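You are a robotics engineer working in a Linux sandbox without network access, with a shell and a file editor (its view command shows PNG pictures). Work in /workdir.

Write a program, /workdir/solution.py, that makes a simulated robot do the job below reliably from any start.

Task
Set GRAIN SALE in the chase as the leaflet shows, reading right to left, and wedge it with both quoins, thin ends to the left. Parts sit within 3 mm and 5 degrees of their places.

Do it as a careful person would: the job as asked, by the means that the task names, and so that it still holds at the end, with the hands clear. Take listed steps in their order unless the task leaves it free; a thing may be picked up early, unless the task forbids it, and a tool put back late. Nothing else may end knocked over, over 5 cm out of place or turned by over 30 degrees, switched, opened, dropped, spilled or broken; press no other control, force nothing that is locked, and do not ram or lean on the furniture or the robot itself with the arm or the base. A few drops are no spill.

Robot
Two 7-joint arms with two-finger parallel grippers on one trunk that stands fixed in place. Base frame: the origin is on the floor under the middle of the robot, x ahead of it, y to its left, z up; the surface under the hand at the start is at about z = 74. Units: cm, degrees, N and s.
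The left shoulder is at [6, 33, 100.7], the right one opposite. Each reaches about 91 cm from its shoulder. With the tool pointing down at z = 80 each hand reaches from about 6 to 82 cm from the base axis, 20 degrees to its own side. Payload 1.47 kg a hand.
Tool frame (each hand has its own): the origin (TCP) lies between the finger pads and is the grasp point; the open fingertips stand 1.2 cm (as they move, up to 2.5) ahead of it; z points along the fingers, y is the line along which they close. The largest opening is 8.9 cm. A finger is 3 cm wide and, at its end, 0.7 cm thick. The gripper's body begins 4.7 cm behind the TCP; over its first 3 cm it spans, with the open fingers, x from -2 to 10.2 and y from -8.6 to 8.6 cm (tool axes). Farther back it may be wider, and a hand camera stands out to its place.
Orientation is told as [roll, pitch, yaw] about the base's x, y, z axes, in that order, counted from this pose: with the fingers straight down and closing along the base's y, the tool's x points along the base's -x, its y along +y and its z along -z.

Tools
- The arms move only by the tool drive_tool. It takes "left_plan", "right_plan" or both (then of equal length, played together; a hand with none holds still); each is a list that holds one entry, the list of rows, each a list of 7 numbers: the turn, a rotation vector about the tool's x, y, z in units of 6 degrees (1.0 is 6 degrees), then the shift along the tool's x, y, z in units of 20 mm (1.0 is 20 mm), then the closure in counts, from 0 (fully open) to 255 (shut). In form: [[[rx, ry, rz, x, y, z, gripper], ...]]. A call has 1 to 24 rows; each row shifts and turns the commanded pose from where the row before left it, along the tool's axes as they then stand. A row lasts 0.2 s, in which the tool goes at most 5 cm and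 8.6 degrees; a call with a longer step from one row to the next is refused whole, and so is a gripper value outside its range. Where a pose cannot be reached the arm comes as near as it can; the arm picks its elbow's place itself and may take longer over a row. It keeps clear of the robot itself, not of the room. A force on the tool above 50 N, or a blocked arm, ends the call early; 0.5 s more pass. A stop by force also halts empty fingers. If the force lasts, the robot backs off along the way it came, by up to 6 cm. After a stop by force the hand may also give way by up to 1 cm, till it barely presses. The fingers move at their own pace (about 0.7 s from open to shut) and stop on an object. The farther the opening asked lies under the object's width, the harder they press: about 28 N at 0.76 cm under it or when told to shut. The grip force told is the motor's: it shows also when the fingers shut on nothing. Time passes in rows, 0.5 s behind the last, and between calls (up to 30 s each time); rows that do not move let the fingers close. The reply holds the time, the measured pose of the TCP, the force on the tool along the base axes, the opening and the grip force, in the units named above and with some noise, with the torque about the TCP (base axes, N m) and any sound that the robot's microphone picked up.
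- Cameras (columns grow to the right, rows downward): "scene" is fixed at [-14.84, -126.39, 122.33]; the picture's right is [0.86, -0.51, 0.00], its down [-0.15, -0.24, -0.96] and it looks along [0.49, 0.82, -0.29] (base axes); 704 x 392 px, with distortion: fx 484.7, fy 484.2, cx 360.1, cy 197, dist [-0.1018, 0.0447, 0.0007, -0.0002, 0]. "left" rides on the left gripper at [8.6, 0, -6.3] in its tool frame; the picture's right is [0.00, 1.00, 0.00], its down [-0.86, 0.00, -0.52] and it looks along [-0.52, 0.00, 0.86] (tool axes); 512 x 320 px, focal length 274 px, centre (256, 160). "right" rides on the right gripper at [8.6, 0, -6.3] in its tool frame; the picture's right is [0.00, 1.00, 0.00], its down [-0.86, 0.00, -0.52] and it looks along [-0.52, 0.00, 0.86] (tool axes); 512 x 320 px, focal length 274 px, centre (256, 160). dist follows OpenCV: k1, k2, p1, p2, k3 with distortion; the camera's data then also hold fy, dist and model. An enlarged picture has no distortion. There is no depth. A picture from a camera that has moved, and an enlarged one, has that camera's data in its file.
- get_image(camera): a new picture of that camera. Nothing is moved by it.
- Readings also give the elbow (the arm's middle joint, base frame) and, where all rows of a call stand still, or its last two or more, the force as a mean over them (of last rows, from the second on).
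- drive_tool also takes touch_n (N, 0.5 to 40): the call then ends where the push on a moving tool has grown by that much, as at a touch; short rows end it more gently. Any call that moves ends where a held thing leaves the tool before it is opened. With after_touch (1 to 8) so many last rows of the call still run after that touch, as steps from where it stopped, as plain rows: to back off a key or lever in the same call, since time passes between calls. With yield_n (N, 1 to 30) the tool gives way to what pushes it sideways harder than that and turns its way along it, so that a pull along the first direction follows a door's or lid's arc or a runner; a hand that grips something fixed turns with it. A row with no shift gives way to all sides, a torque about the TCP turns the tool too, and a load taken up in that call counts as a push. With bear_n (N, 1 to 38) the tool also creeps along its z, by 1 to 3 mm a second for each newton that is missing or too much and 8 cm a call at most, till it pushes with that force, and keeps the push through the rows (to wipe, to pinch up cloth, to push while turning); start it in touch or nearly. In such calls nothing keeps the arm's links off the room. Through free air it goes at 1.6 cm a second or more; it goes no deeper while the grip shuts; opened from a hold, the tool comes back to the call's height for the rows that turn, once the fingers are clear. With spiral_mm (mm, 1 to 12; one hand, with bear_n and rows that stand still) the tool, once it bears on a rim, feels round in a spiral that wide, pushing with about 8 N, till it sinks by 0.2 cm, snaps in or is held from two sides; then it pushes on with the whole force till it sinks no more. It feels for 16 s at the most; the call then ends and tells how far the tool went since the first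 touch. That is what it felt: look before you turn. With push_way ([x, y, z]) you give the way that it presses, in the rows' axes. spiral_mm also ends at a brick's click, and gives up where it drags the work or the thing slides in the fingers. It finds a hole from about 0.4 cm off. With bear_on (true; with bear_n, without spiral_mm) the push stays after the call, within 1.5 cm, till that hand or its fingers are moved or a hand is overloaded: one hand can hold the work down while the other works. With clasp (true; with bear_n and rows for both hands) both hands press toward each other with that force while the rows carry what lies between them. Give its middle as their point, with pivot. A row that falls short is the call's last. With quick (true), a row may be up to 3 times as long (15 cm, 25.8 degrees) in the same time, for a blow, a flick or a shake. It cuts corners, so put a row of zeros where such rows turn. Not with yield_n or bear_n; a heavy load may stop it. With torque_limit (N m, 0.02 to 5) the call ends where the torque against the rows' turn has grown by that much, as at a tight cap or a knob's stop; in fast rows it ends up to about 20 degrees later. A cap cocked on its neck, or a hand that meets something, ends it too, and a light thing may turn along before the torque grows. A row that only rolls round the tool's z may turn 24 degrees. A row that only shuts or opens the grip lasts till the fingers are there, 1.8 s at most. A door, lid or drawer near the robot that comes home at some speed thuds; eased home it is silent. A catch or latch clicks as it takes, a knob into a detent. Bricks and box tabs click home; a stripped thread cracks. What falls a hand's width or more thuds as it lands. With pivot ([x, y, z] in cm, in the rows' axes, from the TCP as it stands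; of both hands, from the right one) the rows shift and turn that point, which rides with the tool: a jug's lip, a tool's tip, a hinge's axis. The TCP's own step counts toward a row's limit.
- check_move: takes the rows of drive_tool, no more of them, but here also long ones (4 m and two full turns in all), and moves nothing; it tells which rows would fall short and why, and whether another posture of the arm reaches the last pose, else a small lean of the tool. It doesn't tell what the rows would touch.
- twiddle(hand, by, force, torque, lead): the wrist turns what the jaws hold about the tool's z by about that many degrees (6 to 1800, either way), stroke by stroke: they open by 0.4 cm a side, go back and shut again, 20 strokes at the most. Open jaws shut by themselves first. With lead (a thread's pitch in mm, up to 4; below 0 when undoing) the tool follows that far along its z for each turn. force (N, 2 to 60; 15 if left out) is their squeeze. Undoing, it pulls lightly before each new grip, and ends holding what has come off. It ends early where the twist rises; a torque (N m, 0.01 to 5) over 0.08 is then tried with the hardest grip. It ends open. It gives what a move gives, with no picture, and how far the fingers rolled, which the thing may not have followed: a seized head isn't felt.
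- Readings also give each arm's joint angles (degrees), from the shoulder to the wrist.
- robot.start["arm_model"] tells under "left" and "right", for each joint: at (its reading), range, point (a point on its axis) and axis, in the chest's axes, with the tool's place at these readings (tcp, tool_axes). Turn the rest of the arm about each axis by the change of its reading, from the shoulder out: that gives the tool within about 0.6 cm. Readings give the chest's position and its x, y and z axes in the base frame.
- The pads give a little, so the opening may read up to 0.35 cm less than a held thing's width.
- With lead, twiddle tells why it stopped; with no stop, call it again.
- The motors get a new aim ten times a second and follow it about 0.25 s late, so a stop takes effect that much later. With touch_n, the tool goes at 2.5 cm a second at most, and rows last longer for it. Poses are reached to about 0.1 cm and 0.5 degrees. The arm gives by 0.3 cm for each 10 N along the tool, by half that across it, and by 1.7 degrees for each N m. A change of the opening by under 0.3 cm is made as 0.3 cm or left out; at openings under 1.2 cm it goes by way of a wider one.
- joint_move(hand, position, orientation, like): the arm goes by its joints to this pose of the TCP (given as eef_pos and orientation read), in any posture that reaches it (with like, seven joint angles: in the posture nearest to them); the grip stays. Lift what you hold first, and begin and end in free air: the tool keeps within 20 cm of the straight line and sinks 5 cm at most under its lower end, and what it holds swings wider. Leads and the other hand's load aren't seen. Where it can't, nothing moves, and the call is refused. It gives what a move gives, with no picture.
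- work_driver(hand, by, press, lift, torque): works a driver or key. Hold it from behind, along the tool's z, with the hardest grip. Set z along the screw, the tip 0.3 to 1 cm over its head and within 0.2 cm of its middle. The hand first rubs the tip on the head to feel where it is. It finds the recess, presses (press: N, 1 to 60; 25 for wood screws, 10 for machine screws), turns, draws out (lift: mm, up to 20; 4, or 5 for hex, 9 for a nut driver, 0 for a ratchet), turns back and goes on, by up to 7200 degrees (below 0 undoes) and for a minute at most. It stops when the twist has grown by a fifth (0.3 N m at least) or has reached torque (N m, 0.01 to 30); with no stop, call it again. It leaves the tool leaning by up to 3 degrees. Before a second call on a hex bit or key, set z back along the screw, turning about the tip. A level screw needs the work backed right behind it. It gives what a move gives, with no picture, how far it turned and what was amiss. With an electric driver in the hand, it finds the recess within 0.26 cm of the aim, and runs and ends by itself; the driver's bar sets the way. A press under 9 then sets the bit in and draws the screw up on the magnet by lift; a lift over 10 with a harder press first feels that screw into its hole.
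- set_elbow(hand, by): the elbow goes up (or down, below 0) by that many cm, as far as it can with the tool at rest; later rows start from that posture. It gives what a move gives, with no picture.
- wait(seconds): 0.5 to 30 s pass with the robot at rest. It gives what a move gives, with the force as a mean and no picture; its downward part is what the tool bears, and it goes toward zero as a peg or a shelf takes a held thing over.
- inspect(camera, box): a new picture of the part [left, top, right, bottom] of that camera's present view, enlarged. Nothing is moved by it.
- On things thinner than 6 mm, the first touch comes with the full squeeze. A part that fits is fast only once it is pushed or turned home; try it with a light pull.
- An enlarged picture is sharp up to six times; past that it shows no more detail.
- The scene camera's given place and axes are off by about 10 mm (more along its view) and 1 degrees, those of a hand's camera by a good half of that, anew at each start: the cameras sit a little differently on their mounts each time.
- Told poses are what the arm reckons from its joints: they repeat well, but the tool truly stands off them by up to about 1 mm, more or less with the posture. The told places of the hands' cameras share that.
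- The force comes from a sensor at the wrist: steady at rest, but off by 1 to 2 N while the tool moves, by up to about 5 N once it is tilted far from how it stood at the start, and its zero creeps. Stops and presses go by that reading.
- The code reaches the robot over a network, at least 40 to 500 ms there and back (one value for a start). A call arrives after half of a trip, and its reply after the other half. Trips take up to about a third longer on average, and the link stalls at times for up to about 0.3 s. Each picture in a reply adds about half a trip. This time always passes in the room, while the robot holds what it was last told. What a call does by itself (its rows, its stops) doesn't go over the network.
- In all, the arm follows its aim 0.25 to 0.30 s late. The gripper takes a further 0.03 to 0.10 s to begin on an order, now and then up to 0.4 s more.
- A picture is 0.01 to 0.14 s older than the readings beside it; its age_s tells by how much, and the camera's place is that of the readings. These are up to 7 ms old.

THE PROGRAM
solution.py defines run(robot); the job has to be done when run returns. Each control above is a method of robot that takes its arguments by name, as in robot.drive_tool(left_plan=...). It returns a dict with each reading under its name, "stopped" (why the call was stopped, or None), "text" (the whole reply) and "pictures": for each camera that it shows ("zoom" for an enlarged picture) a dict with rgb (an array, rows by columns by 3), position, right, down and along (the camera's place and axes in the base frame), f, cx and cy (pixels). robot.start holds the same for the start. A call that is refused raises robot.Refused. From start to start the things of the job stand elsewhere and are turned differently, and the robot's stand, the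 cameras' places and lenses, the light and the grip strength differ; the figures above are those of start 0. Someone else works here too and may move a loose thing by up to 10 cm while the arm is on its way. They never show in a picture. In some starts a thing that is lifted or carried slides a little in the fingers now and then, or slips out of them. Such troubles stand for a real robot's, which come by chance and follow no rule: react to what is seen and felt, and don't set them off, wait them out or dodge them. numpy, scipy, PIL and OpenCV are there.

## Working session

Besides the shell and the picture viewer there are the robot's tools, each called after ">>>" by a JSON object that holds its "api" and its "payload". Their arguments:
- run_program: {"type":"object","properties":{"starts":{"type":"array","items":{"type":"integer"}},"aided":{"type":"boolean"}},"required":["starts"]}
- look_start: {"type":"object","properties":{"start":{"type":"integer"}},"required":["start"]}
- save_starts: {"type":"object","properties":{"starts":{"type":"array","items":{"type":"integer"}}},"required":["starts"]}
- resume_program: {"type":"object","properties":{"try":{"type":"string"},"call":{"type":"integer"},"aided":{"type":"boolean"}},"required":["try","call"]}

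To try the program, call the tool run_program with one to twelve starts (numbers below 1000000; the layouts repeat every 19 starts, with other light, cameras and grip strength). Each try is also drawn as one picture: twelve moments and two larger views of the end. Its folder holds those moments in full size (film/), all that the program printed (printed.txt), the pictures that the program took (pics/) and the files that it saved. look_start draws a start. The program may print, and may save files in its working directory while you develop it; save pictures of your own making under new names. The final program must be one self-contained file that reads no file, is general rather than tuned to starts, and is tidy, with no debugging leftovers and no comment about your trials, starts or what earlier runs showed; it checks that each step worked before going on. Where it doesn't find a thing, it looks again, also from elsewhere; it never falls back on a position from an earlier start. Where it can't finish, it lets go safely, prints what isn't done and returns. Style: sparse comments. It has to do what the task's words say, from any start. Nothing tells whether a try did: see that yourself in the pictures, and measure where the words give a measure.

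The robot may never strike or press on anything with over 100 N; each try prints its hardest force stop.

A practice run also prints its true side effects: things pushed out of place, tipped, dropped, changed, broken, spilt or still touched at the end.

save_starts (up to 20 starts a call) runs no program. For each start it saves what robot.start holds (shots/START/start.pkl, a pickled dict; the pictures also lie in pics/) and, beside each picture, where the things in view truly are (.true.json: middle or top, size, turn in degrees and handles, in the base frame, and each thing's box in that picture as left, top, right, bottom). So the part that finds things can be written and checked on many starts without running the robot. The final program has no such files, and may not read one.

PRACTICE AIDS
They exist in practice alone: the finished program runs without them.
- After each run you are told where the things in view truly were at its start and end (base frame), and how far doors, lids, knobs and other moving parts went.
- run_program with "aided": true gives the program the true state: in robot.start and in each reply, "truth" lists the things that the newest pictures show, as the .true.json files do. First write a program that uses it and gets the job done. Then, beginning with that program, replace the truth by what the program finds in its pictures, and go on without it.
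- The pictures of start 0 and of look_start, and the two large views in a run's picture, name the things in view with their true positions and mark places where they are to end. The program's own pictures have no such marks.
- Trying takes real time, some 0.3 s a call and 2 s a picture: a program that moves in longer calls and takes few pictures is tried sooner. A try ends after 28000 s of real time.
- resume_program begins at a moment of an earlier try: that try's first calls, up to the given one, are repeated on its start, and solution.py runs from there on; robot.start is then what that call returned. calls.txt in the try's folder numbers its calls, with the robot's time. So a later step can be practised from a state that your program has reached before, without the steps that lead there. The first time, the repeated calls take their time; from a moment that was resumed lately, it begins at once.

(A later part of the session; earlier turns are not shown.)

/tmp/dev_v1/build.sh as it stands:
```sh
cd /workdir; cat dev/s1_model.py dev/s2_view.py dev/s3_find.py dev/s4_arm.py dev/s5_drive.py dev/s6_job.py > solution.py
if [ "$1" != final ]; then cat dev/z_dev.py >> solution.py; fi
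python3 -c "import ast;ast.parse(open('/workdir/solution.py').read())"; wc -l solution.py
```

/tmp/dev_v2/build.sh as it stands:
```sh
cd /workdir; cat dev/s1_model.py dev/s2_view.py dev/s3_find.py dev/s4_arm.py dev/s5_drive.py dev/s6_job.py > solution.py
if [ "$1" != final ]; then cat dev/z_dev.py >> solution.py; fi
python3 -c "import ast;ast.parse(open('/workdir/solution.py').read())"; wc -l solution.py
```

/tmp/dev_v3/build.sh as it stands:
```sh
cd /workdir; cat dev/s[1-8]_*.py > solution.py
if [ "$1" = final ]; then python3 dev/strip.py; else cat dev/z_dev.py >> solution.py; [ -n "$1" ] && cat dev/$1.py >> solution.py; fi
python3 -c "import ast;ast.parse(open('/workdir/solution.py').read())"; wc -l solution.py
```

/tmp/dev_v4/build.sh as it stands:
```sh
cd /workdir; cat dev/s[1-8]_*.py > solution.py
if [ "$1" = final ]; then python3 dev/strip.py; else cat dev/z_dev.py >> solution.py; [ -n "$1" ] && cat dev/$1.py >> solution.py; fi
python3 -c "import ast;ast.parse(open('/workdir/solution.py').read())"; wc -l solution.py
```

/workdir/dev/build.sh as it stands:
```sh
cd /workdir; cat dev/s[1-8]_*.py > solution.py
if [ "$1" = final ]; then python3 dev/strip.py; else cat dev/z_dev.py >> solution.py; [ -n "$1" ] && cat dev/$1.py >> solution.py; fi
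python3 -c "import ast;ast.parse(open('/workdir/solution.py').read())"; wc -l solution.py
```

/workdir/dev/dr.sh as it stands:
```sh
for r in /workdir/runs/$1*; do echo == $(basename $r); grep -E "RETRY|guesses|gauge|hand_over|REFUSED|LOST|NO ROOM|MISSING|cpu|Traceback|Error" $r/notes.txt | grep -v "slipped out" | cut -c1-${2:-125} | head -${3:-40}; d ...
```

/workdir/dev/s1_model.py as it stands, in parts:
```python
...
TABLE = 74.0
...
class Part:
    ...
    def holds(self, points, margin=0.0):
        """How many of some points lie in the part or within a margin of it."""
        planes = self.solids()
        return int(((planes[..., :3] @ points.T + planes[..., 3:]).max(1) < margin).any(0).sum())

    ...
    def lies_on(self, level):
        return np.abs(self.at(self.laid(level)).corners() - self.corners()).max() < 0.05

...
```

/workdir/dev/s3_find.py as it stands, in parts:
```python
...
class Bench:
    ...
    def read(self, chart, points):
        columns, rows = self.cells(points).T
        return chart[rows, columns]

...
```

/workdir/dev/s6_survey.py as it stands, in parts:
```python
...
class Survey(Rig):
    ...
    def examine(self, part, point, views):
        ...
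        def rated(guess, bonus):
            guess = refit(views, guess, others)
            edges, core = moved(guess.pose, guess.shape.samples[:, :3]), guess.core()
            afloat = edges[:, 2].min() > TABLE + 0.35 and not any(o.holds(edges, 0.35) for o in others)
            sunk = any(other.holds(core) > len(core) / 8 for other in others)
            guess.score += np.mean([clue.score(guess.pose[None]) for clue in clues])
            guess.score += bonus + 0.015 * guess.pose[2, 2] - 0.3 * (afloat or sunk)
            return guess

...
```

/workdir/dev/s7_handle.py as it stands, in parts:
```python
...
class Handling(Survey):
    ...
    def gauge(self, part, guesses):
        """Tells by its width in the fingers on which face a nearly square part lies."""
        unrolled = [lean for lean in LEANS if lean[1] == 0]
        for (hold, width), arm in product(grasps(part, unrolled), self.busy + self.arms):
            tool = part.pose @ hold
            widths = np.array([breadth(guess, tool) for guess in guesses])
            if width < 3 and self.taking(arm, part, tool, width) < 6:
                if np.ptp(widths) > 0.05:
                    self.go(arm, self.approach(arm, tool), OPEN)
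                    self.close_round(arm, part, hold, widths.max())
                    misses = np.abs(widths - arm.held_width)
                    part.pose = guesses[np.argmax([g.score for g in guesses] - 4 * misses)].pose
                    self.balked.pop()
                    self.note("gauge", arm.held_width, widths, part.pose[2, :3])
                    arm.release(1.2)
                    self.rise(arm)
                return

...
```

```bash
cd /workdir; cp -r dev /tmp/dev_v5; sed -i 's/^MODE, COUNT = .*/MODE, COUNT = "tumble", 5/' dev/drop.py; sh dev/build.sh drop
```

```text
2234 solution.py
```

>>> {"api": "run_program", "payload": {"starts": [0,13,3,8,5,16], "aided": true}}

```text
start 0: the program ran to its end; ended at 1677 s after 923 calls; force stops 0; side effects: none; picture: runs/021_start0/film.png
truly, at the start (base frame, cm): steel chase middle [48.9, -8.6, 75.0], turned -87.0 degrees; long furniture stick middle [57.0, -31.5, 74.8], turned -77.0 degrees; short furniture stick middle [61.2, 12.7, 74.8], turned -175.0 degrees; brass rule middle [44.3, -38.2, 75.2], turned 169.0 degrees; wooden g letter middle [43.0, 9.5, 75.2], turned -87.0 degrees; wooden r letter middle [36.2, 20.2, 75.2], turned 102.0 degrees; wooden a letter middle [64.9, 25.2, 75.2], turned -138.0 degrees; wooden i letter middle [48.7, 25.6, 75.2], turned 112.0 degrees; wooden n letter middle [52.2, 7.1, 75.2], turned -90.0 degrees; blank quad middle [39.9, -46.9, 74.8], turned 21.0 degrees; wooden s letter middle [33.3, -9.7, 75.2], turned -131.0 degrees; wooden a letter middle [59.9, 33.6, 75.2], turned 155.0 degrees; wooden l letter middle [31.3, 4.8, 75.2], turned 1.0 degrees; wooden e letter middle [40.4, 32.2, 75.2], turned -155.0 degrees; blank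 quad middle [72.5, -34.1, 74.8], turned -95.0 degrees; tapered foot stick middle [42.2, -25.1, 74.8], turned -167.0 degrees
truly, at the end (base frame, cm): steel chase middle [48.9, -8.6, 75.0], turned -87.0 degrees; long furniture stick middle [56.2, -8.2, 75.5], turned -87.0 degrees; short furniture stick middle [49.5, -0.7, 75.5], turned 93.0 degrees; brass rule middle [50.0, -9.4, 75.9], turned -87.0 degrees; wooden g letter middle [53.3, -15.3, 75.9], turned -87.0 degrees; wooden r letter middle [53.1, -12.0, 75.9], turned -87.0 degrees; wooden a letter middle [52.9, -8.5, 75.9], turned -87.0 degrees; wooden i letter middle [52.7, -6.0, 75.9], turned 93.0 degrees; wooden n letter middle [52.5, -3.3, 75.9], turned -87.0 degrees; blank quad middle [46.7, -2.6, 75.5], turned 93.0 degrees; wooden s letter middle [47.4, -14.0, 75.9], turned -87.0 degrees; wooden a letter middle [47.2, -10.7, 75.9], turned -87.0 degrees; wooden l letter middle [47.0, -7.6, 75.9], turned -87.0 degrees; wooden e letter middle [46.8, -4.9, 75.9], turned -87.0 degrees; blank quad middle [47.5, -16.4, 75.5], turned -87.0 degrees; tapered foot stick middle [43.4, -8.9, 75.5], turned -87.0 degrees
The forme is set and wedged.
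17 placed 10 retries

start 13: the program ran to its end; ended at 1379 s after 924 calls; force stops 0; side effects: none; picture: runs/021_start13/film.png
truly, at the start (base frame, cm): steel chase middle [57.1, 1.1, 75.0], turned -169.0 degrees; long furniture stick middle [53.6, -28.5, 74.8], turned 173.0 degrees; short furniture stick middle [54.2, 54.7, 74.8], turned 155.0 degrees; brass rule middle [40.4, -22.0, 75.2], turned -80.0 degrees; wooden g letter middle [64.1, 40.7, 75.2], turned 142.0 degrees; wooden r letter middle [61.7, 49.5, 75.2], turned -23.0 degrees; wooden a letter middle [53.6, 29.1, 75.2], turned -157.0 degrees; wooden i letter middle [52.2, 38.0, 75.2], turned -32.0 degrees; wooden n letter middle [64.4, 22.6, 75.2], turned -122.0 degrees; blank quad middle [73.9, -30.4, 74.8], turned 146.0 degrees; wooden s letter middle [39.4, 25.6, 75.2], turned 8.0 degrees; wooden a letter middle [73.0, 47.7, 75.2], turned -132.0 degrees; wooden l letter middle [49.1, 21.3, 75.2], turned -170.0 degrees; wooden e letter middle [41.6, 49.6, 75.2], turned 26.0 degrees; blank quad middle [69.3, -17.2, 74.8], turned -120.0 degrees; tapered foot stick middle [39.4, -1.7, 74.8], turned -73.0 degrees
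truly, at the end (base frame, cm): steel chase middle [57.1, 1.1, 75.0], turned -169.0 degrees; long furniture stick middle [58.5, -6.1, 75.5], turned -169.0 degrees; short furniture stick middle [65.0, 1.6, 75.5], turned -169.0 degrees; brass rule middle [56.5, -0.1, 75.9], turned 11.0 degrees; wooden g letter middle [51.1, -4.1, 75.9], turned -169.0 degrees; wooden r letter middle [54.4, -3.5, 75.9], turned -169.0 degrees; wooden a letter middle [57.7, -2.8, 75.9], turned -169.0 degrees; wooden i letter middle [60.3, -2.3, 75.9], turned 11.0 degrees; wooden n letter middle [62.9, -1.8, 75.9], turned -169.0 degrees; blank quad middle [62.8, 4.1, 75.5], turned -169.0 degrees; wooden s letter middle [51.5, 1.9, 75.9], turned -169.0 degrees; wooden a letter middle [54.8, 2.5, 75.9], turned -169.0 degrees; wooden l letter middle [57.8, 3.1, 75.9], turned -169.0 degrees; wooden e letter middle [60.5, 3.7, 75.9], turned -169.0 degrees; blank quad middle [49.2, 1.4, 75.5], turned -169.0 degrees; tapered foot stick middle [56.0, 6.5, 75.5], turned -169.0 degrees
The forme is set and wedged.
17 placed 9 retries

start 3: the program ran to its end; ended at 1894 s after 1135 calls; force stops 0; side effects: none; picture: runs/021_start3/film.png
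truly, at the start (base frame, cm): steel chase middle [64.9, -5.2, 75.0], turned -98.0 degrees; long furniture stick middle [78.0, -38.6, 74.8], turned 165.0 degrees; short furniture stick middle [45.5, 17.7, 74.8], turned -132.0 degrees; brass rule middle [74.5, -45.2, 75.2], turned 7.0 degrees; wooden g letter middle [80.4, 28.2, 75.2], turned 7.0 degrees; wooden r letter middle [72.2, 21.1, 75.2], turned -91.0 degrees; wooden a letter middle [61.4, 14.4, 75.2], turned 158.0 degrees; wooden i letter middle [67.6, 41.3, 75.2], turned 29.0 degrees; wooden n letter middle [56.8, 32.1, 75.2], turned -84.0 degrees; blank quad middle [54.0, -23.9, 74.8], turned 23.0 degrees; wooden s letter middle [70.4, 12.4, 75.2], turned -27.0 degrees; wooden a letter middle [73.1, 34.7, 75.2], turned -93.0 degrees; wooden l letter middle [45.5, -5.1, 75.2], turned -141.0 degrees; wooden e letter middle [49.2, 4.4, 75.2], turned 76.0 degrees; blank quad middle [72.7, -30.8, 74.8], turned -36.0 degrees; tapered foot stick middle [47.8, -23.3, 74.8], turned 94.0 degrees
truly, at the end (base frame, cm): steel chase middle [64.9, -5.2, 75.0], turned -98.0 degrees; long furniture stick middle [72.2, -6.1, 75.5], turned -98.0 degrees; short furniture stick middle [67.1, 2.5, 75.5], turned -98.0 degrees; brass rule middle [65.9, -6.1, 75.9], turned 82.0 degrees; wooden g letter middle [67.9, -12.5, 75.9], turned -98.0 degrees; wooden r letter middle [68.4, -9.2, 75.9], turned -98.0 degrees; wooden a letter middle [68.8, -5.9, 75.9], turned -98.0 degrees; wooden i letter middle [69.2, -3.3, 75.9], turned -98.0 degrees; wooden n letter middle [69.6, -0.6, 75.9], turned -98.0 degrees; blank quad middle [63.9, 1.2, 75.5], turned 82.0 degrees; wooden s letter middle [62.4, -10.1, 75.9], turned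 -98.0 degrees; wooden a letter middle [62.9, -6.9, 75.9], turned -98.0 degrees; wooden l letter middle [63.3, -3.8, 75.9], turned -98.0 degrees; wooden e letter middle [63.6, -1.1, 75.9], turned -98.0 degrees; blank quad middle [62.1, -12.5, 75.5], turned 82.0 degrees; tapered foot stick middle [59.5, -4.4, 75.5], turned -98.0 degrees
The forme is set and wedged.
17 placed 8 retries

start 8: the program ran to its end; ended at 1247 s after 841 calls; force stops 0; side effects: fm quad15 on the floor; picture: runs/021_start8/film.png
truly, at the start (base frame, cm): steel chase middle [48.1, -8.3, 75.0], turned -89.0 degrees; long furniture stick middle [47.5, -53.4, 74.8], turned -151.0 degrees; short furniture stick middle [32.8, 30.7, 74.8], turned 27.0 degrees; brass rule middle [57.5, -34.8, 75.2], turned 174.0 degrees; wooden g letter middle [41.7, 19.4, 75.2], turned 82.0 degrees; wooden r letter middle [72.3, 15.9, 75.2], turned 64.0 degrees; wooden a letter middle [41.1, 8.7, 75.2], turned 133.0 degrees; wooden i letter middle [27.9, 13.5, 75.2], turned -153.0 degrees; wooden n letter middle [51.2, 24.0, 75.2], turned -67.0 degrees; blank quad middle [29.8, -19.7, 74.8], turned -78.0 degrees; wooden s letter middle [49.2, 7.4, 75.2], turned -39.0 degrees; wooden a letter middle [51.4, 37.1, 75.2], turned 1.0 degrees; wooden l letter middle [63.4, 14.4, 75.2], turned -119.0 degrees; wooden e letter middle [64.7, 30.7, 75.2], turned 82.0 degrees; blank quad middle [30.5, -4.5, 74.8], turned -128.0 degrees; tapered foot stick middle [37.9, -36.6, 74.8], turned 80.0 degrees
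truly, at the end (base frame, cm): steel chase middle [48.1, -8.3, 75.0], turned -89.0 degrees; long furniture stick middle [55.5, -8.1, 75.5], turned -89.0 degrees; short furniture stick middle [49.1, -0.3, 75.5], turned -89.0 degrees; brass rule middle [49.2, -9.1, 75.9], turned -89.0 degrees; wooden g letter middle [52.2, -15.2, 75.9], turned -89.0 degrees; wooden r letter middle [52.2, -11.8, 75.9], turned -89.0 degrees; wooden a letter middle [41.1, 8.7, 75.2], turned 133.0 degrees; wooden i letter middle [52.1, -5.8, 75.9], turned -89.0 degrees; wooden n letter middle [52.0, -3.1, 75.9], turned -89.0 degrees; blank quad middle [29.8, -19.7, 74.8], turned -78.0 degrees; wooden s letter middle [49.2, 7.4, 75.2], turned -39.0 degrees; wooden a letter middle [52.1, -8.4, 75.9], turned -89.0 degrees; wooden l letter middle [63.4, 14.4, 75.2], turned -119.0 degrees; wooden e letter middle [64.7, 30.7, 75.2], turned 82.0 degrees; tapered foot stick middle [37.8, -36.4, 74.8], turned 79.0 degrees; red quoin middle [54.7, -23.0, 75.0], turned 15.0 degrees
Stopped: the quad is not to be seen
Not in place: quad, E, L, A, S, quad, foot stick, red quoin, green quoin
8 placed 14 retries

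start 5: the program ran to its end; ended at 2609 s after 1404 calls; force stops 0; side effects: none; picture: runs/021_start5/film.png
truly, at the start (base frame, cm): steel chase middle [58.7, 3.0, 75.0], turned -90.0 degrees; long furniture stick middle [56.0, -17.4, 74.8], turned -118.0 degrees; short furniture stick middle [76.2, 40.2, 74.8], turned -118.0 degrees; brass rule middle [65.9, -18.2, 75.2], turned -107.0 degrees; wooden g letter middle [53.3, 18.4, 75.2], turned -38.0 degrees; wooden r letter middle [65.2, 23.7, 75.2], turned 32.0 degrees; wooden a letter middle [41.7, 13.4, 75.2], turned 85.0 degrees; wooden i letter middle [54.3, 26.5, 75.2], turned -76.0 degrees; wooden n letter middle [46.1, 23.8, 75.2], turned 0.0 degrees; blank quad middle [39.7, -23.0, 74.8], turned 79.0 degrees; wooden s letter middle [42.8, -6.4, 75.2], turned 138.0 degrees; wooden a letter middle [70.4, 32.4, 75.2], turned 165.0 degrees; wooden l letter middle [49.7, 33.8, 75.2], turned 30.0 degrees; wooden e letter middle [62.1, 35.7, 75.2], turned -48.0 degrees; blank quad middle [67.9, -36.8, 74.8], turned 42.0 degrees; tapered foot stick middle [46.4, -21.1, 74.8], turned 89.0 degrees
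truly, at the end (base frame, cm): steel chase middle [58.7, 3.0, 75.0], turned -90.0 degrees; long furniture stick middle [66.0, 3.0, 75.5], turned -90.0 degrees; short furniture stick middle [59.8, 10.9, 75.5], turned -90.0 degrees; brass rule middle [59.8, 2.2, 75.9], turned -90.0 degrees; wooden g letter middle [62.7, -3.9, 75.9], turned -90.0 degrees; wooden r letter middle [62.7, -0.6, 75.9], turned -90.0 degrees; wooden a letter middle [62.7, 2.8, 75.9], turned -90.0 degrees; wooden i letter middle [62.7, 5.4, 75.9], turned -90.0 degrees; wooden n letter middle [62.7, 8.1, 75.9], turned -90.0 degrees; blank quad middle [56.9, -4.7, 75.5], turned 90.0 degrees; wooden s letter middle [56.9, -2.3, 75.9], turned -90.0 degrees; wooden a letter middle [56.9, 1.0, 75.9], turned -90.0 degrees; wooden l letter middle [56.9, 4.2, 75.9], turned -90.0 degrees; wooden e letter middle [56.9, 6.9, 75.9], turned -90.0 degrees; blank quad middle [56.9, 9.2, 75.5], turned 90.0 degrees; tapered foot stick middle [53.2, 3.0, 75.5], turned -90.0 degrees
The forme is set and wedged.
17 placed 12 retries

start 16: the program ran to its end; ended at 1802 s after 1078 calls; force stops 0; side effects: none; picture: runs/021_start16/film.png
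truly, at the start (base frame, cm): steel chase middle [50.9, -5.8, 75.0], turned -97.0 degrees; long furniture stick middle [70.1, -40.3, 74.8], turned 70.0 degrees; short furniture stick middle [59.6, 38.3, 74.8], turned 142.0 degrees; brass rule middle [28.8, -31.6, 75.2], turned 99.0 degrees; wooden g letter middle [45.1, 37.2, 75.2], turned 130.0 degrees; wooden r letter middle [31.1, 28.3, 75.2], turned 86.0 degrees; wooden a letter middle [46.9, 20.8, 75.2], turned 58.0 degrees; wooden i letter middle [26.7, -2.7, 75.2], turned 171.0 degrees; wooden n letter middle [50.2, 12.6, 75.2], turned -62.0 degrees; blank quad middle [36.6, -6.9, 74.8], turned 178.0 degrees; wooden s letter middle [55.5, 20.9, 75.2], turned -97.0 degrees; wooden a letter middle [30.4, 18.2, 75.2], turned 145.0 degrees; wooden l letter middle [56.8, 27.6, 75.2], turned -170.0 degrees; wooden e letter middle [31.3, 6.3, 75.2], turned -23.0 degrees; blank quad middle [31.6, -14.6, 74.8], turned -85.0 degrees; tapered foot stick middle [50.1, -29.6, 74.8], turned -177.0 degrees
truly, at the end (base frame, cm): steel chase middle [50.9, -5.8, 75.0], turned -97.0 degrees; long furniture stick middle [58.2, -6.7, 75.5], turned 83.0 degrees; short furniture stick middle [53.0, 1.9, 75.5], turned 83.0 degrees; brass rule middle [51.9, -6.7, 75.9], turned 83.0 degrees; wooden g letter middle [54.0, -13.1, 75.9], turned -97.0 degrees; wooden r letter middle [54.4, -9.8, 75.9], turned -97.0 degrees; wooden a letter middle [54.8, -6.4, 75.9], turned -97.0 degrees; wooden i letter middle [55.2, -3.9, 75.9], turned -97.0 degrees; wooden n letter middle [55.5, -1.2, 75.9], turned -97.0 degrees; blank quad middle [48.1, -13.3, 75.5], turned -97.0 degrees; wooden s letter middle [48.4, -10.7, 75.9], turned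 -97.0 degrees; wooden a letter middle [48.9, -7.5, 75.9], turned -97.0 degrees; wooden l letter middle [49.3, -4.4, 75.9], turned -97.0 degrees; wooden e letter middle [49.6, -1.7, 75.9], turned -97.0 degrees; blank quad middle [49.9, 0.6, 75.5], turned -97.0 degrees; tapered foot stick middle [45.4, -5.0, 75.5], turned -97.0 degrees
The forme is set and wedged.
17 placed 10 retries
```

```bash
cd /workdir; sh dev/build.sh; sh dev/dr.sh 021 130 36
```

```text
2205 solution.py
== 021_start0
 216.0 p28 RETRY it is not where it was seen
 235.4 p30 spot MISSING
 260.8 p34 RETRY the arm fell short
 360.8 p42 RETRY-INJECT I [-36.06   1.21  11.21][-8.4 52.9 16.8]
 398.7 p53 guesses I [51.25 19.16 75.5 ] 5 [50.83 20.12 74.53][ 74.1 -50.2  91.7] [1.  0.  0.2]1.16
 484.2 p70 guesses I [52.17 13.94 75.5 ] 5 [51.55 15.34 74.57][ 74.7 -50.3  91.6] [1.  0.  0.2]1.35
 570.5 p87 guesses I [54.09  7.95 75.5 ] 5 [53.47  9.27 74.8 ][ 54.4  77.6 -54.4] [-1.  0.  0.]1.03 [1. 0. 0.]1.03 [1. 0. 0.]0.80 
 660.3 p104 guesses I [54.04  8.08 75.5 ] 5 [54.11  8.01 74.  ][  0.    0.  110.4] [0. 0. 1.]1.50 [0. 0. 1.]1.50 [ 0.  0. -1.]0.64
 740.6 p110 RETRY-INJECT A [-31.27  19.06   9.78][ 33.6 -16.3 -50. ]
 788.3 p121 guesses A [66.93 23.53 75.5 ] 5 [66.84 23.47 74.  ][ -0.   -0.  -97.5] [0. 0. 1.]1.67 [0. 0. 1.]1.40 [ 0.  0. -1.]0.52
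 927.3 p131 RETRY-INJECT G [-18.4   -2.69  10.07][44.9 -0.1 -0.4]
 969.2 p142 guesses G [44.46 10.65 75.5 ] 5 [44.39 10.58 74.  ][  0.    0.  -53.5] [0. 0. 1.]1.61 [0. 0. 1.]1.49 [ 0.  0. -1.]0.51
1057.2 p149 RETRY-INJECT rule [29.81 -4.08  9.98][ 40.1  31.2 -98.2]
1090.4 p155 guesses rule [ 50.36 -39.4   75.5 ] 5 [ 50.35 -39.45  74.  ][  0.    0.  169.2] [0. 0. 1.]1.54 [0. 0. 1.]1.54
== 021_start13
 142.4 p24 RETRY-INJECT short stick [ -9.42 -51.89  10.06][ 13.8  42.  -34.5]
 171.6 p30 guesses short stick [54.4  54.72 75.5 ] 5 [54.37 54.66 74.  ][  0.    0.  155.1] [0. 0. 1.]1.93 [0. 0. 1.]1.93 [ 0.  0.
 182.4 p30 gauge 1.73 [1.7 1.7 1.7 1.7 1.6 1.6 1.6 1.6] [0. 0. 1.]
 347.2 p47 RETRY-INJECT A [-25.88 -40.97   9.99][41.1 13.8 35.3]
 377.6 p58 guesses A [69.   50.85 75.5 ] 5 [69.01 50.79 74.  ][  0.   0. 146.] [0. 0. 1.]1.69 [0. 0. 1.]1.41 [ 0.  0. -1.]0.50 [ 0
 482.4 p68 RETRY-INJECT G [-15.97 -35.85  10.12][ 18.8  41.5 -46.2]
 510.3 p79 guesses G [71.05 35.61 75.5 ] 5 [70.07 36.38 75.7 ][102.5 -39.8 102.5] [1. 0. 0.]1.04 [-1.  0.  0.]0.98 [-1.  0.  0.]0.
 582.1 p96 guesses G [64.08 30.24 75.5 ] 5 [63.09 30.72 75.7 ][103.1 -39.2 103.1] [1. 0. 0.]1.00 [-1.  0.  0.]0.95 [-1.  0.  0.]0.
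 655.9 p113 guesses G [64.03 28.11 75.5 ] 5 [63.89 28.08 74.  ][  0.    0.  137.8] [0. 0. 1.]1.60 [0. 0. 1.]1.45 [ 0.  0. -1.]0.52
 918.6 p135 RETRY-INJECT A [-22.77 -44.99  10.03][ 17.3  41.5 -42.9]
 945.0 p146 guesses A [77.85 45.04 75.5 ] 5 [77.67 45.03 76.33][172.1 -52.6   0. ] [ 0.  0. -1.]1.40 [ 0.  0. -1.]1.39 [0. 0. 1.]0
 991.4 p157 guesses A [64.43 31.76 75.5 ] 5 [64.31 30.53 75.8 ][-77.6  63.5  77.6] [-1.  0.  0.]1.24 [1. 0. 0.]1.12 [-1.  0.  0.]0
1039.6 p168 guesses A [64.17 30.12 75.5 ] 5 [64.05 30.08 74.  ][  0.    0.  101.2] [0. 0. 1.]1.65 [0. 0. 1.]1.37 [ 0.  0. -1.]0.51
1160.7 p178 RETRY the arm fell short
== 021_start16
 101.4 p20 RETRY-INJECT long stick [32.32 25.65 10.21][ 47.1  -5.3 -12.2]
 132.8 p26 guesses long stick [ 63.   -38.27  75.5 ] 5 [ 62.96 -38.1   74.  ][ 0.   0.  80.9] [0. 0. 1.]1.84 [0. 0. 1.]1.84 [ 0.  
 148.8 p26 gauge 1.67 [1.7  1.7  1.7  1.7  1.61 1.61 1.61 1.61] [0. 0. 1.]
 363.7 p45 RETRY-INJECT A [-22.98 -22.46  10.05][ -27.4   44.9 -110.3]
 394.8 p56 guesses A [33.74 17.93 75.5 ] 5 [33.63 18.06 75.8 ][101.9 -40.5 101.9] [1. 0. 0.]1.21 [-1.  0.  0.]1.12 [-1.  0.  0.]0.
 444.2 p67 guesses A [35.9  15.96 75.5 ] 5 [36.   15.84 74.  ][ 0.   0.  91.5] [0. 0. 1.]1.65 [0. 0. 1.]1.36 [ 0.  0. -1.]0.48 [ 0
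 513.0 p73 RETRY-INJECT R [-31.11 -26.13  10.1 ][   2.2  -68.5 -162.7]
 543.8 p84 guesses R [27.87 27.11 75.5 ] 5 [27.94 27.07 74.  ][  0.   0. 165.] [0. 0. 1.]1.68 [0. 0. 1.]1.50 [ 0.  0. -1.]0.55 [ 0
 628.5 p91 RETRY-INJECT G [-40.27 -12.88  10.24][  24.9  -55.9 -122.1]
 658.3 p102 guesses G [46.84 43.34 75.5 ] 5 [45.77 43.65 75.7 ][ 21.9  88.1 -21.9] [-1.  0.  0.]1.30 [1. 0. 0.]1.24 [1. 0. 0.]0.86
 705.9 p113 guesses G [46.   42.22 75.5 ] 5 [46.04 42.09 74.  ][  0.    0.  -27.6] [0. 0. 1.]1.74 [0. 0. 1.]1.61 [ 0.  0. -1.]0.55
1150.4 p147 RETRY-INJECT foot stick [23.08  4.99  9.71][ 32.2  42.  -74.3]
1180.4 p153 guesses foot stick [ 57.69 -29.12  75.5 ] 5 [ 56.97 -29.53  75.63][ -9.7 179.1  12.2] [-0.   0.1 -1. ]1.68
1239.2 p159 guesses foot stick [ 52.89 -27.    75.5 ] 5 [ 52.26 -25.96  74.  ][  0.    0.  137.2] [0. 0. 1.]1.85 [ 0.  0. -1.]1.80
1252.3 p159 gauge 1.84 [1.83 1.84 1.78 1.6  1.6  1.6  1.77 1.6 ] [ 0.  0. -1.]
1305.7 p159 pass_up hand_over True
1329.2 p165 guesses foot stick [ 47.73 -22.06  75.5 ] 5 [ 48.02 -22.83  75.2 ][-90.   -0.2   0.2] [ 0. -1.  0.]1.86 [-0.1  1.   0.
1341.0 p165 gauge 1.60 [1.6  1.6  1.6  1.6  1.77 1.77 1.87 1.87] [ 0. -1.  0.]
1392.5 p165 pass_up hand_over True
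1416.5 p171 guesses foot stick [ 47.09 -22.21  75.5 ] 5 [ 48.13 -22.55  74.  ][ 0.   0.  -1.3] [0. 0. 1.]1.95 [ 0.  0. -1.]1.90 [-
1429.2 p171 gauge 1.84 [1.83 1.84 1.82 1.83 1.77 1.82 1.83 1.77] [ 0.  0. -1.]
1479.3 p171 pass_up hand_over True
1502.2 p177 guesses foot stick [ 47.75 -21.98  75.5 ] 5 [ 47.92 -22.72  75.2 ][-90.    0.2  -0.2] [ 0. -1.  0.]1.89 [-0.1  1.   0.
1514.5 p177 gauge 1.60 [1.6  1.6  1.6  1.6  1.77 1.77 1.87 1.86] [ 0. -1.  0.]
1573.5 p177 pass_up hand_over True
1598.1 p183 guesses foot stick [ 46.93 -22.23  75.5 ] 5 [ 48.03 -22.52  74.  ][ 0.   0.  -1.3] [0. 0. 1.]1.95 [ 0.  0. -1.]1.91 [-
1612.3 p183 gauge 1.84 [1.83 1.84 1.82 1.83 1.98 1.82 1.83 1.77] [0. 0. 1.]
== 021_start3
 104.5 p20 RETRY the arm fell short
 547.1 p55 RETRY the arm fell short
 833.3 p76 RETRY-INJECT L [  1.09 -20.92  10.13][-44.2  17.5 -40.7]
 866.8 p87 guesses L [53.07 -5.46 75.5 ] 5 [52.39 -4.35 76.1 ][ 61.7  52.5 -41.9] [-0.9  0.4  0.2]1.14
 919.2 p98 guesses L [48.17 -1.95 75.5 ] 5 [47.65 -0.84 75.3 ][ 83.6 -58.7  83.6] [1. 0. 0.]1.19 [-1.  0.  0.]1.12 [ 0.  0. -1.]0.
 973.8 p109 guesses L [47.4  -1.93 75.5 ] 5 [47.85 -1.79 74.  ][  0.    0.  109.6] [0. 0. 1.]1.36 [0. 0. 1.]1.23 [ 0.  0. -1.]0.67
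1053.7 p116 RETRY-INJECT A [-38.52   2.88  10.14][  1.9 -46.7   4.4]
1086.0 p127 guesses A [76.09 22.57 75.5 ] 5 [76.13 22.47 76.33][169.5  60.5   0. ] [ 0.  0. -1.]1.46 [ 0.  0. -1.]1.46 [0. 0. 1.]0
1138.0 p138 guesses A [61.69 16.63 75.5 ] 5 [62.16 17.6  75.8 ][ 73.2  66.7 -73.2] [-1.  0.  0.]1.25 [1. 0. 0.]1.15 [-1.  0.  0.]0
1189.4 p149 guesses A [61.73 16.05 75.5 ] 5 [62.   15.89 74.  ][ -0.   -0.  -95.7] [0. 0. 1.]1.72 [0. 0. 1.]1.43 [ 0.  0. -1.]0.49
1522.4 p175 RETRY-INJECT green quoin [43.57  1.18 10.15][-4.2 44.  10.3]
1555.3 p186 guesses green quoin [ 56.56 -56.97  75.5 ] 5 [ 56.4  -57.04  76.05][174.7 -43.5   0. ] [ 0.  0. -1.]1.58 [0. 0. 1.]1.4
1568.1 p186 gauge 2.49 [2.46 2.47 2.47 2.54 2.11 2.11 2.11 2.11] [ 0.  0. -1.]
1617.5 p197 guesses green quoin [ 55.88 -54.01  75.5 ] 5 [ 54.89 -53.38  76.  ][111.9 -27.5 111.9] [1. 0. 0.]1.42 [1. 0. 0.]1.23 [
1632.7 p197 gauge 2.13 [2.05 2.12 2.12 2.12 2.57 2.57 2.57 2.57] [1. 0. 0.]
1686.4 p208 guesses green quoin [ 55.94 -51.91  75.5 ] 5 [ 55.91 -52.01  76.05][175.7 -39.1   0. ] [ 0.  0. -1.]1.62 [0. 0. 1.]1.5
1698.3 p208 gauge 2.49 [2.46 2.46 2.46 2.46 2.05 2.05 2.05 2.05] [ 0.  0. -1.]
1751.9 p219 guesses green quoin [ 56.2  -48.31  75.5 ] 5 [ 56.43 -49.43  76.  ][-84.   58.4  84. ] [-1.  0.  0.]1.55 [1. 0. 0.]1.2
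1763.1 p219 gauge 2.13 [2.05 2.25 2.25 2.25 2.66 2.66 2.66 2.66] [-1.  0.  0.]
1814.3 p230 guesses green quoin [ 55.85 -45.84  75.5 ] 5 [ 55.74 -45.87  74.  ][  0.    0.  108.6] [0. 0. 1.]1.66 [ 0.  0. -1.]1.5
1827.8 p230 gauge 2.49 [2.46 2.48 2.48 2.46 2.06 2.06 2.06 2.06] [0. 0. 1.]
== 021_start5
 118.0 p20 RETRY the arm fell short
 327.9 p36 RETRY-INJECT I [-20.98  -3.66   9.51][  5.9 -49.9  12.7]
 366.6 p47 guesses I [51.77 29.52 75.5 ] 5 [52.02 30.48 74.57][ 70.6 -51.9  88. ] [1.  0.  0.2]1.05
 459.4 p64 guesses I [48.08 25.87 75.5 ] 5 [48.6  27.11 74.51][  71.9   45.9 -100.2] [-1.  -0.   0.3]1.03
 549.7 p81 guesses I [44.28 22.19 75.5 ] 5 [44.83 23.46 74.8 ][ 47.6 -80.6  47.6] [1. 0. 0.]1.18 [-1.  0.  0.]1.18 [1. 0. 0.]0.97 
 641.3 p98 guesses I [45.45 20.75 75.5 ] 5 [44.84 22.08 74.54][ 73.6 -47.3  94.6] [1.  0.  0.2]1.06
 697.2 p109 guesses I [43.62 25.97 75.5 ] 5 [43.43 27.31 74.61][ 76.3 -49.4  93.2] [1.  0.  0.2]1.28
 790.5 p126 guesses I [44.15 19.97 75.5 ] 5 [44.52 21.3  74.8 ][ 54.3 -77.6  54.3] [1. 0. 0.]1.05 [-1.  0.  0.]1.04 [1. 0. 0.]0.86
 857.9 p137 guesses I [45.99 22.54 75.5 ] 5 [45.83 22.04 74.  ][  0.    0.  159.8] [0. 0. 1.]1.48 [0. 0. 1.]1.46 [ 0.  0. -1.]0.63
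1073.6 p153 RETRY the chase's wall was not felt
1122.2 p164 guesses G [51.6  17.53 75.5 ] 5 [53.12 18.36 74.  ][  0.    0.  -37.1] [0. 0. 1.]1.44 [0. 0. 1.]1.32 [ 0.  0. -1.]0.49
1310.4 p186 guesses quad [ 61.94 -16.36  75.5 ] 5 [ 61.91 -16.37  74.  ][  -0.    -0.  -114.9] [0. 0. 1.]1.62 [0. 0. 1.]1.62 [ 0. 
1324.6 p186 gauge 1.78 [1.8  1.8  1.8  1.8  1.64 1.64 1.64 1.64] [0. 0. 1.]
1471.3 p197 RETRY-INJECT L [-32.77 -10.02  10.13][ 28.   47.9 111.7]
1550.7 p214 guesses L [54.2  25.81 75.5 ] 5 [54.4  25.41 76.33][173.9  46.5   0. ] [ 0.  0. -1.]1.28 [ 0.  0. -1.]1.27 [-1.  0.  0
1652.7 p231 guesses L [53.53 25.01 75.5 ] 5 [53.25 25.38 76.5 ][87.9 22.5 22.5] [0. 1. 0.]0.65 [ 0. -1.  0.]0.64 [0. 1. 0.]0.48 [ 
1717.5 p247 guesses L [53.91 25.13 75.5 ] 5 [53.14 25.37 76.5 ][87.7 23.5 23.5] [0. 1. 0.]0.98 [ 0. -1.  0.]0.92 [ 0. -1.  0.]0.68
1819.2 p264 guesses L [54.01 21.86 75.5 ] 5 [54.07 21.73 74.  ][ 0.   0.  29.9] [0. 0. 1.]1.43 [0. 0. 1.]1.16 [ 0.  0. -1.]0.70 [ 
1973.8 p274 RETRY-INJECT S [  7.97 -14.7    9.77][ -18.2   41.4 -127.2]
2014.2 p285 guesses S [ 36.69 -14.74  75.5 ] 5 [ 35.81 -15.25  76.33][158.  -86.2   0. ] [ 0.  0. -1.]0.88 [ 0.  0. -1.]0.86 [0. 0
2081.4 p301 guesses S [ 36.97 -14.5   75.5 ] 5 [ 35.76 -15.38  76.33][158.  -86.1   0. ] [ 0.  0. -1.]0.98 [ 0.  0. -1.]0.97 [-1. 
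2143.6 p312 guesses S [ 40.33 -12.09  75.5 ] 5 [ 41.5  -12.42  75.5 ][-10.8 -89.5 -10.8] [1. 0. 0.]1.07 [-1.  0.  0.]1.01 [-1.  0.
2206.8 p323 guesses S [42.03 -6.04 75.5 ] 5 [42.02 -6.04 74.  ][  0.    0.  -13.6] [0. 0. 1.]1.59 [0. 0. 1.]1.42 [ 0.  0. -1.]0.51
2293.6 p330 RETRY-INJECT quad [ 25.55 -21.4   10.12][-44.8   4.7 -11.3]
2334.4 p341 guesses quad [ 40.62 -25.42  75.5 ] 5 [ 40.59 -25.35  74.  ][ 0.   0.  82.7] [0. 0. 1.]1.57 [0. 0. 1.]1.57 [ 0.  0. -1
2348.6 p341 gauge 1.78 [1.8  1.8  1.8  1.8  1.61 1.61 1.61 1.61] [0. 0. 1.]
== 021_start8
 124.5 p26 RETRY-INJECT long stick [46.97 -0.45 10.03][ 38.3 -22.9 -58.8]
 153.4 p32 guesses long stick [ 42.27 -43.42  75.5 ] 5 [ 42.16 -43.26  74.  ][  -0.   -0. -144.] [0. 0. 1.]1.83 [0. 0. 1.]1.83 [ 0
 164.5 p32 gauge 1.68 [1.7 1.7 1.7 1.7 1.6 1.6 1.6 1.6] [0. 0. 1.]
 568.1 p65 RETRY-INJECT rule [24.18  9.21 10.29][-36.4  40.7 -89.8]
 600.7 p71 guesses rule [ 61.61 -33.56  75.5 ] 5 [ 57.14 -33.    74.4 ][-88.9  16.1 -16.1] [ 0. -1.  0.]1.83 [0. 1. 0.]1.83 [ 0. -
 657.4 p71 pass_up hand_over True
 681.0 p77 guesses rule [ 48.01 -27.93  75.5 ] 5 [ 48.05 -28.07  74.  ][  0.    0.  -45.2] [0. 0. 1.]1.38 [0. 0. 1.]1.38
 752.4 p83 RETRY-INJECT quad [ -2.75 -15.86  10.17][ 45.6 -16.1 -36.6]
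 815.7 p97 RETRY the quad is not to be seen
 876.6 p111 RETRY the quad is not to be seen
 938.0 p125 RETRY the quad is not to be seen
 999.4 p139 RETRY the quad is not to be seen
1058.8 p153 RETRY the quad is not to be seen
1117.9 p167 RETRY the quad is not to be seen
1178.7 p181 RETRY the quad is not to be seen
1241.2 p195 RETRY the quad is not to be seen
```

```bash
cd /workdir; for s in 0 13 3 5; do echo == $s; grep -B4 -A3 "RETRY the arm fell short" runs/021_start$s/notes.txt | cut -c1-230; done; grep -B12 -A6 "wall was not felt" runs/021_start5/notes.txt | cut -c1-200
```

```text
== 0
 253.5 p33 close_on 5.00 4.99
 254.9 p34 offset 0.00
 260.8 p34 failed settle<move<_travel2<go<set_in<bring<advance<work
 260.8 p34 short left [ 0.02  0.02 -0.05] 6.39 [-0.2, 0.1, 0.4] [15.6, 66.7, 6.0, 30.9, 4.8, 114.5, -71.3] None
 260.8 p34 RETRY the arm fell short
 271.3 p34 down 0.07
 279.2 p35 anchor [-0.12  0.02  0.  ][0. 0. 0.] 0.86
 279.2 p35 seen long stick 0.92 [-0.06 -0.04 -0.03]
== 13
1155.0 p177 close_on 5.00 5.00
1156.1 p178 offset 0.00
1160.7 p178 failed settle<move<_travel2<go<set_in<bring<advance<work
1160.7 p178 short right [-0.09 -0.03 -0.05] 27.11 [-0.2, -1.3, -0.3] [9.2, 69.7, 4.6, 24.0, 7.3, 99.9, 130.8] None
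1160.7 p178 RETRY the arm fell short
1170.5 p178 down 0.01
1177.1 p179 anchor [0.05 0.01 0.  ][ 0.  0. -0.] 0.90
1177.1 p179 seen long stick 0.84 [-0.07  0.11 -1.27]
== 3
  99.0 p19 close_on 1.70 1.67
 100.2 p20 offset 0.10
 104.5 p20 failed settle<move<_travel2<go<set_in<bring<advance<work
 104.5 p20 short right [-0.07  0.01  0.05] 31.97 [-0.9, 0.2, -0.8] [-3.0, 71.3, 0.4, 21.7, -4.4, 87.6, -167.9] None
 104.5 p20 RETRY the arm fell short
 114.6 p20 down 0.07
 117.8 p20 plan long stick [ 78.15 -38.64] right [-15.   0.   0.] None
 121.3 p21 spot long stick [0.13 0.04 0.  ][0.  0.  0.4] 0.96
--
 541.5 p54 close_on 5.00 5.00
 542.6 p55 offset 0.00
 547.1 p55 failed settle<move<_travel2<go<set_in<bring<advance<work
 547.1 p55 short right [-0.1  -0.08 -0.1 ] 47.47 [0.0, -0.5, -1.0] [40.0, 69.0, 4.0, 26.5, -3.8, 84.5, -145.8] None
 547.1 p55 RETRY the arm fell short
 557.3 p55 down -0.01
 564.2 p56 anchor [0.16 0.04 0.  ][ 0.   0.  -0.4] 0.72
 564.2 p56 seen long stick 0.92 [-0.05 -0.07  0.14]
== 5
 110.9 p19 close_on 1.70 1.71
 112.3 p20 offset 0.30
 118.0 p20 failed settle<move<_travel2<go<set_in<bring<advance<work
 118.0 p20 short left [-0.02  0.01  0.01] 39.43 [0.3, 0.1, -0.3] [44.5, 65.0, -0.4, 33.1, 0.8, 83.5, 106.4] None
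 118.0 p20 RETRY the arm fell short
 129.2 p20 down 0.07
 137.5 p21 anchor [ 0.04 -0.01  0.  ][ 0.   0.  -0.1] 0.85
 137.5 p21 plan long stick [ 55.97 -17.45] left [62.  0.  0.] None
1012.7 p149 chase [-0.04  0.01  0.  ][0.  0.  0.1] 0.68 253
1021.2 p149 touch True 0.06
1034.8 p149 push True 0.38
1044.6 p150 chase [0. 0. 0.][ 0.  0. -0.] 0.91 211
1044.6 p150 seen R 0.84 [-0.08 -0.19 -0.37]
1044.6 p150 plan G [53.21 18.42] left [142.   0.   0.] None
1050.5 p151 spot G [0.01 0.1  0.  ][0.  0.  0.2] 0.87 0.72
1058.3 p151 close_on 5.00 5.00
1059.7 p152 offset 0.00
1066.8 p153 chase [-0.01 -0.02  0.  ][ 0.   0.  -0.1] 0.70 226
1070.2 p153 early 3 1.35 [ 0.  0. -1.] [-0.1  0.1  0.1]
1073.6 p153 failed feel_wall<drop_in<set_in<bring<advance<work<run<run
1073.6 p153 RETRY the chase's wall was not felt
1085.2 p153 early 4 1.42 [ 0. -0. -1.] [0.3 0.3 1. ]
1088.6 p153 down 1.04
1096.5 p154 take_stock 10 wanted [] low []
1122.2 p164 guesses G [51.6  17.53 75.5 ] 5 [53.12 18.36 74.  ][  0.    0.  -37.1] [0. 0. 1.]1.44 [0. 0. 1.]1.32 [ 0.  0. -1.]0.49 [ 0.  0. -1.]0.48
1132.2 p165 anchor [ 0.05 -0.01  0.  ][ 0.   0.  -0.1] 0.88
1132.2 p165 seen long stick 0.84 [-0.08  0.09 -0.94]
```

```bash
cd /workdir; python3 - <<'E'
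import re
p='dev/s7_handle.py'; s=open(p).read()
s=s.replace("misses = np.abs(widths - arm.held_width)\n","misses = (np.abs(widths - arm.held_width) - 0.03).clip(0)\n")
s=s.replace("- 4 * misses)].pose","- 5 * misses)].pose")
open(p,'w').write(s)
p='dev/s6_survey.py'; s=open(p).read()
s=s.replace("""            afloat = edges[:, 2].min() > TABLE + 0.35 and not any(o.holds(edges, 0.35) for o in others)
""","""            afloat = not (guess.lies_on(TABLE) or any(other.holds(edges, 0.35) for other in others))
""")
open(p,'w').write(s)
E
cat dev/t13.py; sh dev/build.sh; (time python3 dev/t13.py 021) 2>&1 | tail -70 | cut -c1-170
```

```text
# replays examine() on logged circles of aided runs and compares with the truth
import glob,re,sys
from multiprocessing import Pool
exec(open('/workdir/dev/tv.py').read())
for f in ('s4_arm','s5_drive','s6_survey'): exec(open(f'/workdir/dev/{f}.py').read())
def cases(r):
    L,B=load(r); out=[]; seen=set()
    for l in open(f'/workdir/runs/{r}/notes.txt'):
        m=re.match(r' *\S+ p(\d+) guesses (.*?) \[(.*?)\] (\d) ',l)
        if not m: continue
        i,name,point,n=int(m[1]),m[2],np.array(m[3].split(),float),int(m[4])
        ps=[p for p in L[max(i-2*n,0):i] if p['tag']=='enlarge'] if not SHAPES[name].long else L[i-n:i]
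        if len(ps)<n: ps=[p for p in L[i-n:i]]
        tr=[t for p in L[i-n:i] for t in (p['truth'] or []) if kind(t['name'])==name or name in t['name']]
        tr=min(tr,key=lambda t:norm(np.array(t['centre'][:2])-point[:2]),default=None)
        real=tr is not None and norm(np.array(tr['centre'][:2])-point[:2])<(9 if SHAPES[name].long else 5.5)
        key=(name,len(ps[0]['placed']),real,tuple(np.round(point[:2]/(1 if real else 30))))
        if key in seen: continue
        seen.add(key); out.append((r,i,name,point,ps,tr if real else None,B))
    return out
def one(c):
    r,i,name,point,ps,tr,B=c
    S=Survey.__new__(Survey); S.bench=B; k=known(ps[0]); S.chase=k[-1]; S.loose=k[:-1]; S.placed=[]
    if tr and os.environ.get('Z'): point=np.r_[np.array(tr['centre'][:2])+(.6,-.5),tr['centre'][2]+.5]
    g=S.examine(Part(name,np.eye(4)),point,[mk(p) for p in ps])[0]
    tilt=np.degrees(np.arccos(g.pose[2,2].clip(-1,1)))
    return f"{r[4:]:8} p{i:<4}{name:11} {g.score:.2f} "+(f"err {g.middle()-tr['centre']} tilt {tilt:.0f}/{tr['tilt']} z {tr['centre'][2]}" if tr else f"FALSE {g.middle()}")
if __name__=='__main__':
    cv2.setNumThreads(1)
    C=[c for a in sys.argv[1:] for r in sorted(glob.glob(f'/workdir/runs/{a}*')) for c in cases(r.split('/')[-1])]
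    with Pool(os.cpu_count()) as P:
        for s in P.imap(one,C): print(s)
2205 solution.py
start0   p53  I           1.12 err [ 0.03 -0.09  0.  ] tilt 90/90 z 74.8
start0   p70  I           1.29 err [0.   0.05 0.  ] tilt 90/90 z 74.8
start0   p87  I           1.04 err [-0.02 -0.01  0.  ] tilt 90/90 z 74.8
start0   p121 A           1.67 err [-0.06 -0.13 -0.03] tilt 0/0 z 75.2
start0   p142 G           1.61 err [-0.01 -0.02 -0.03] tilt 0/0 z 75.2
start0   p155 rule        1.54 err [-0.05 -0.05 -0.03] tilt 0/0 z 75.2
start13  p30  short stick 1.93 err [-0.03 -0.04  0.  ] tilt 0/0 z 74.8
start13  p58  A           1.69 err [ 0.01 -0.01 -0.03] tilt 0/0 z 75.2
start13  p79  G           1.04 err [0.14 0.11 0.  ] tilt 90/90 z 75.7
start13  p96  G           1.00 err [-0.05 -0.04  0.  ] tilt 90/90 z 75.7
start13  p113 G           1.60 err [-0.01 -0.02 -0.03] tilt 0/0 z 75.2
start13  p146 A           1.40 err [-0.03  0.03 -0.04] tilt 180/180 z 75.2
start13  p157 A           1.24 err [-0.02 -0.02  0.  ] tilt 90/90 z 75.8
start13  p168 A           1.65 err [ 0.05 -0.02 -0.03] tilt 0/0 z 75.2
start16  p26  long stick  1.84 err [-0.04 -0.1   0.  ] tilt 0/180 z 74.8
start16  p56  A           1.20 err [ 0.08 -0.04  0.  ] tilt 90/90 z 75.8
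start16  p67  A           1.65 err [ 0.   -0.06 -0.03] tilt 0/0 z 75.2
start16  p84  R           1.68 err [ 0.04 -0.03 -0.03] tilt 0/0 z 75.2
start16  p102 G           1.30 err [ 0. -0.  0.] tilt 90/90 z 75.7
start16  p113 G           1.74 err [ 0.04 -0.01 -0.03] tilt 0/0 z 75.2
start16  p153 foot stick  1.66 err [-0.09 -0.44 -0.1 ] tilt 0/8 z 74.9
start16  p159 foot stick  1.85 err [-0.28 -0.42  0.  ] tilt 0/0 z 74.8
start16  p165 foot stick  1.85 err [-0.08 -0.03 -0.35] tilt 90/90 z 75.2
start16  p171 foot stick  1.95 err [0.04 0.2  0.  ] tilt 0/0 z 74.8
start3   p87  L           1.14 err [-0.01  0.05  0.03] tilt 79/81 z 76.3
start3   p98  L           1.19 err [0.07 0.07 0.  ] tilt 90/90 z 75.3
start3   p109 L           1.38 err [-0.15  0.11 -0.03] tilt 0/0 z 75.2
start3   p127 A           1.46 err [ 0.03 -0.03 -0.04] tilt 180/180 z 75.2
start3   p138 A           1.25 err [0.06 0.04 0.  ] tilt 90/90 z 75.8
start3   p149 A           1.72 err [-0.    0.09 -0.03] tilt 0/0 z 75.2
start3   p186 green quoin 1.58 err [-0.16  0.03  0.02] tilt 180/180 z 75.0
start3   p197 green quoin 1.42 err [-0.07  0.21  0.  ] tilt 90/90 z 76.0
start3   p208 green quoin 1.63 err [ 0.07  0.04 -0.08] tilt 180/180 z 75.1
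start3   p219 green quoin 1.55 err [ 0.05 -0.04  0.  ] tilt 90/90 z 76.0
start3   p230 green quoin 1.66 err [ 0.12 -0.05  0.03] tilt 0/0 z 75.0
start5   p47  I           1.04 err [-0.07  0.04  0.  ] tilt 90/90 z 74.8
start5   p64  I           1.02 err [ 0.   -0.05  0.  ] tilt 90/90 z 74.8
start5   p81  I           1.22 err [0.03 0.04 0.  ] tilt 90/90 z 74.8
start5   p98  I           1.07 err [-0.01  0.06  0.  ] tilt 90/90 z 74.8
start5   p109 I           1.24 err [-0.07  0.02  0.  ] tilt 90/90 z 74.8
start5   p126 I           1.05 err [ 0.02 -0.02  0.  ] tilt 90/90 z 74.8
start5   p137 I           1.48 err [-0.07 -0.06 -0.03] tilt 0/0 z 75.2
start5   p164 G           1.44 err [-0.08  0.06 -0.03] tilt 0/0 z 75.2
start5   p186 quad        1.62 err [-0.09 -0.07  0.  ] tilt 0/0 z 74.8
start5   p214 L           1.28 err [-0.   -0.19 -0.04] tilt 180/180 z 75.2
start5   p231 L           0.66 err [ 0.11 -0.02  0.  ] tilt 90/90 z 76.5
start5   p264 L           1.43 err [-0.03 -0.17 -0.03] tilt 0/0 z 75.2
start5   p285 S           0.88 err [ 0.01  0.05 -0.04] tilt 180/180 z 75.2
start5   p301 S           0.98 err [-0.04 -0.08 -0.04] tilt 180/180 z 75.2
start5   p312 S           1.08 err [ 0.06 -0.04  0.  ] tilt 90/90 z 75.5
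start5   p323 S           1.59 err [ 0.12 -0.04 -0.03] tilt 0/0 z 75.2
start5   p341 quad        1.57 err [-0.01 -0.05  0.  ] tilt 0/0 z 74.8
start8   p32  long stick  1.83 err [ 0.06 -0.06  0.  ] tilt 0/180 z 74.8
start8   p71  rule        1.83 err [0.05 0.09 0.  ] tilt 90/90 z 74.4
start8   p77  rule        1.38 err [ 0.05 -0.07 -0.03] tilt 0/0 z 75.2

real	5m11.488s
user	10m5.536s
sys	0m4.477s
```

```bash
cd /workdir; sed -i 's/^MODE, COUNT = .*/MODE, COUNT = "way", 4/' dev/drop.py; sh dev/build.sh drop; grep -n "MODE, COUNT" solution.py; grep -n "afloat = \|misses = (np" solution.py
```

```text
2234 solution.py
2209:MODE, COUNT = "way", 4
1425:            afloat = not (guess.lies_on(TABLE) or any(other.holds(edges, 0.35) for other in others))
1605:                    misses = (np.abs(widths - arm.held_width) - 0.03).clip(0)
```

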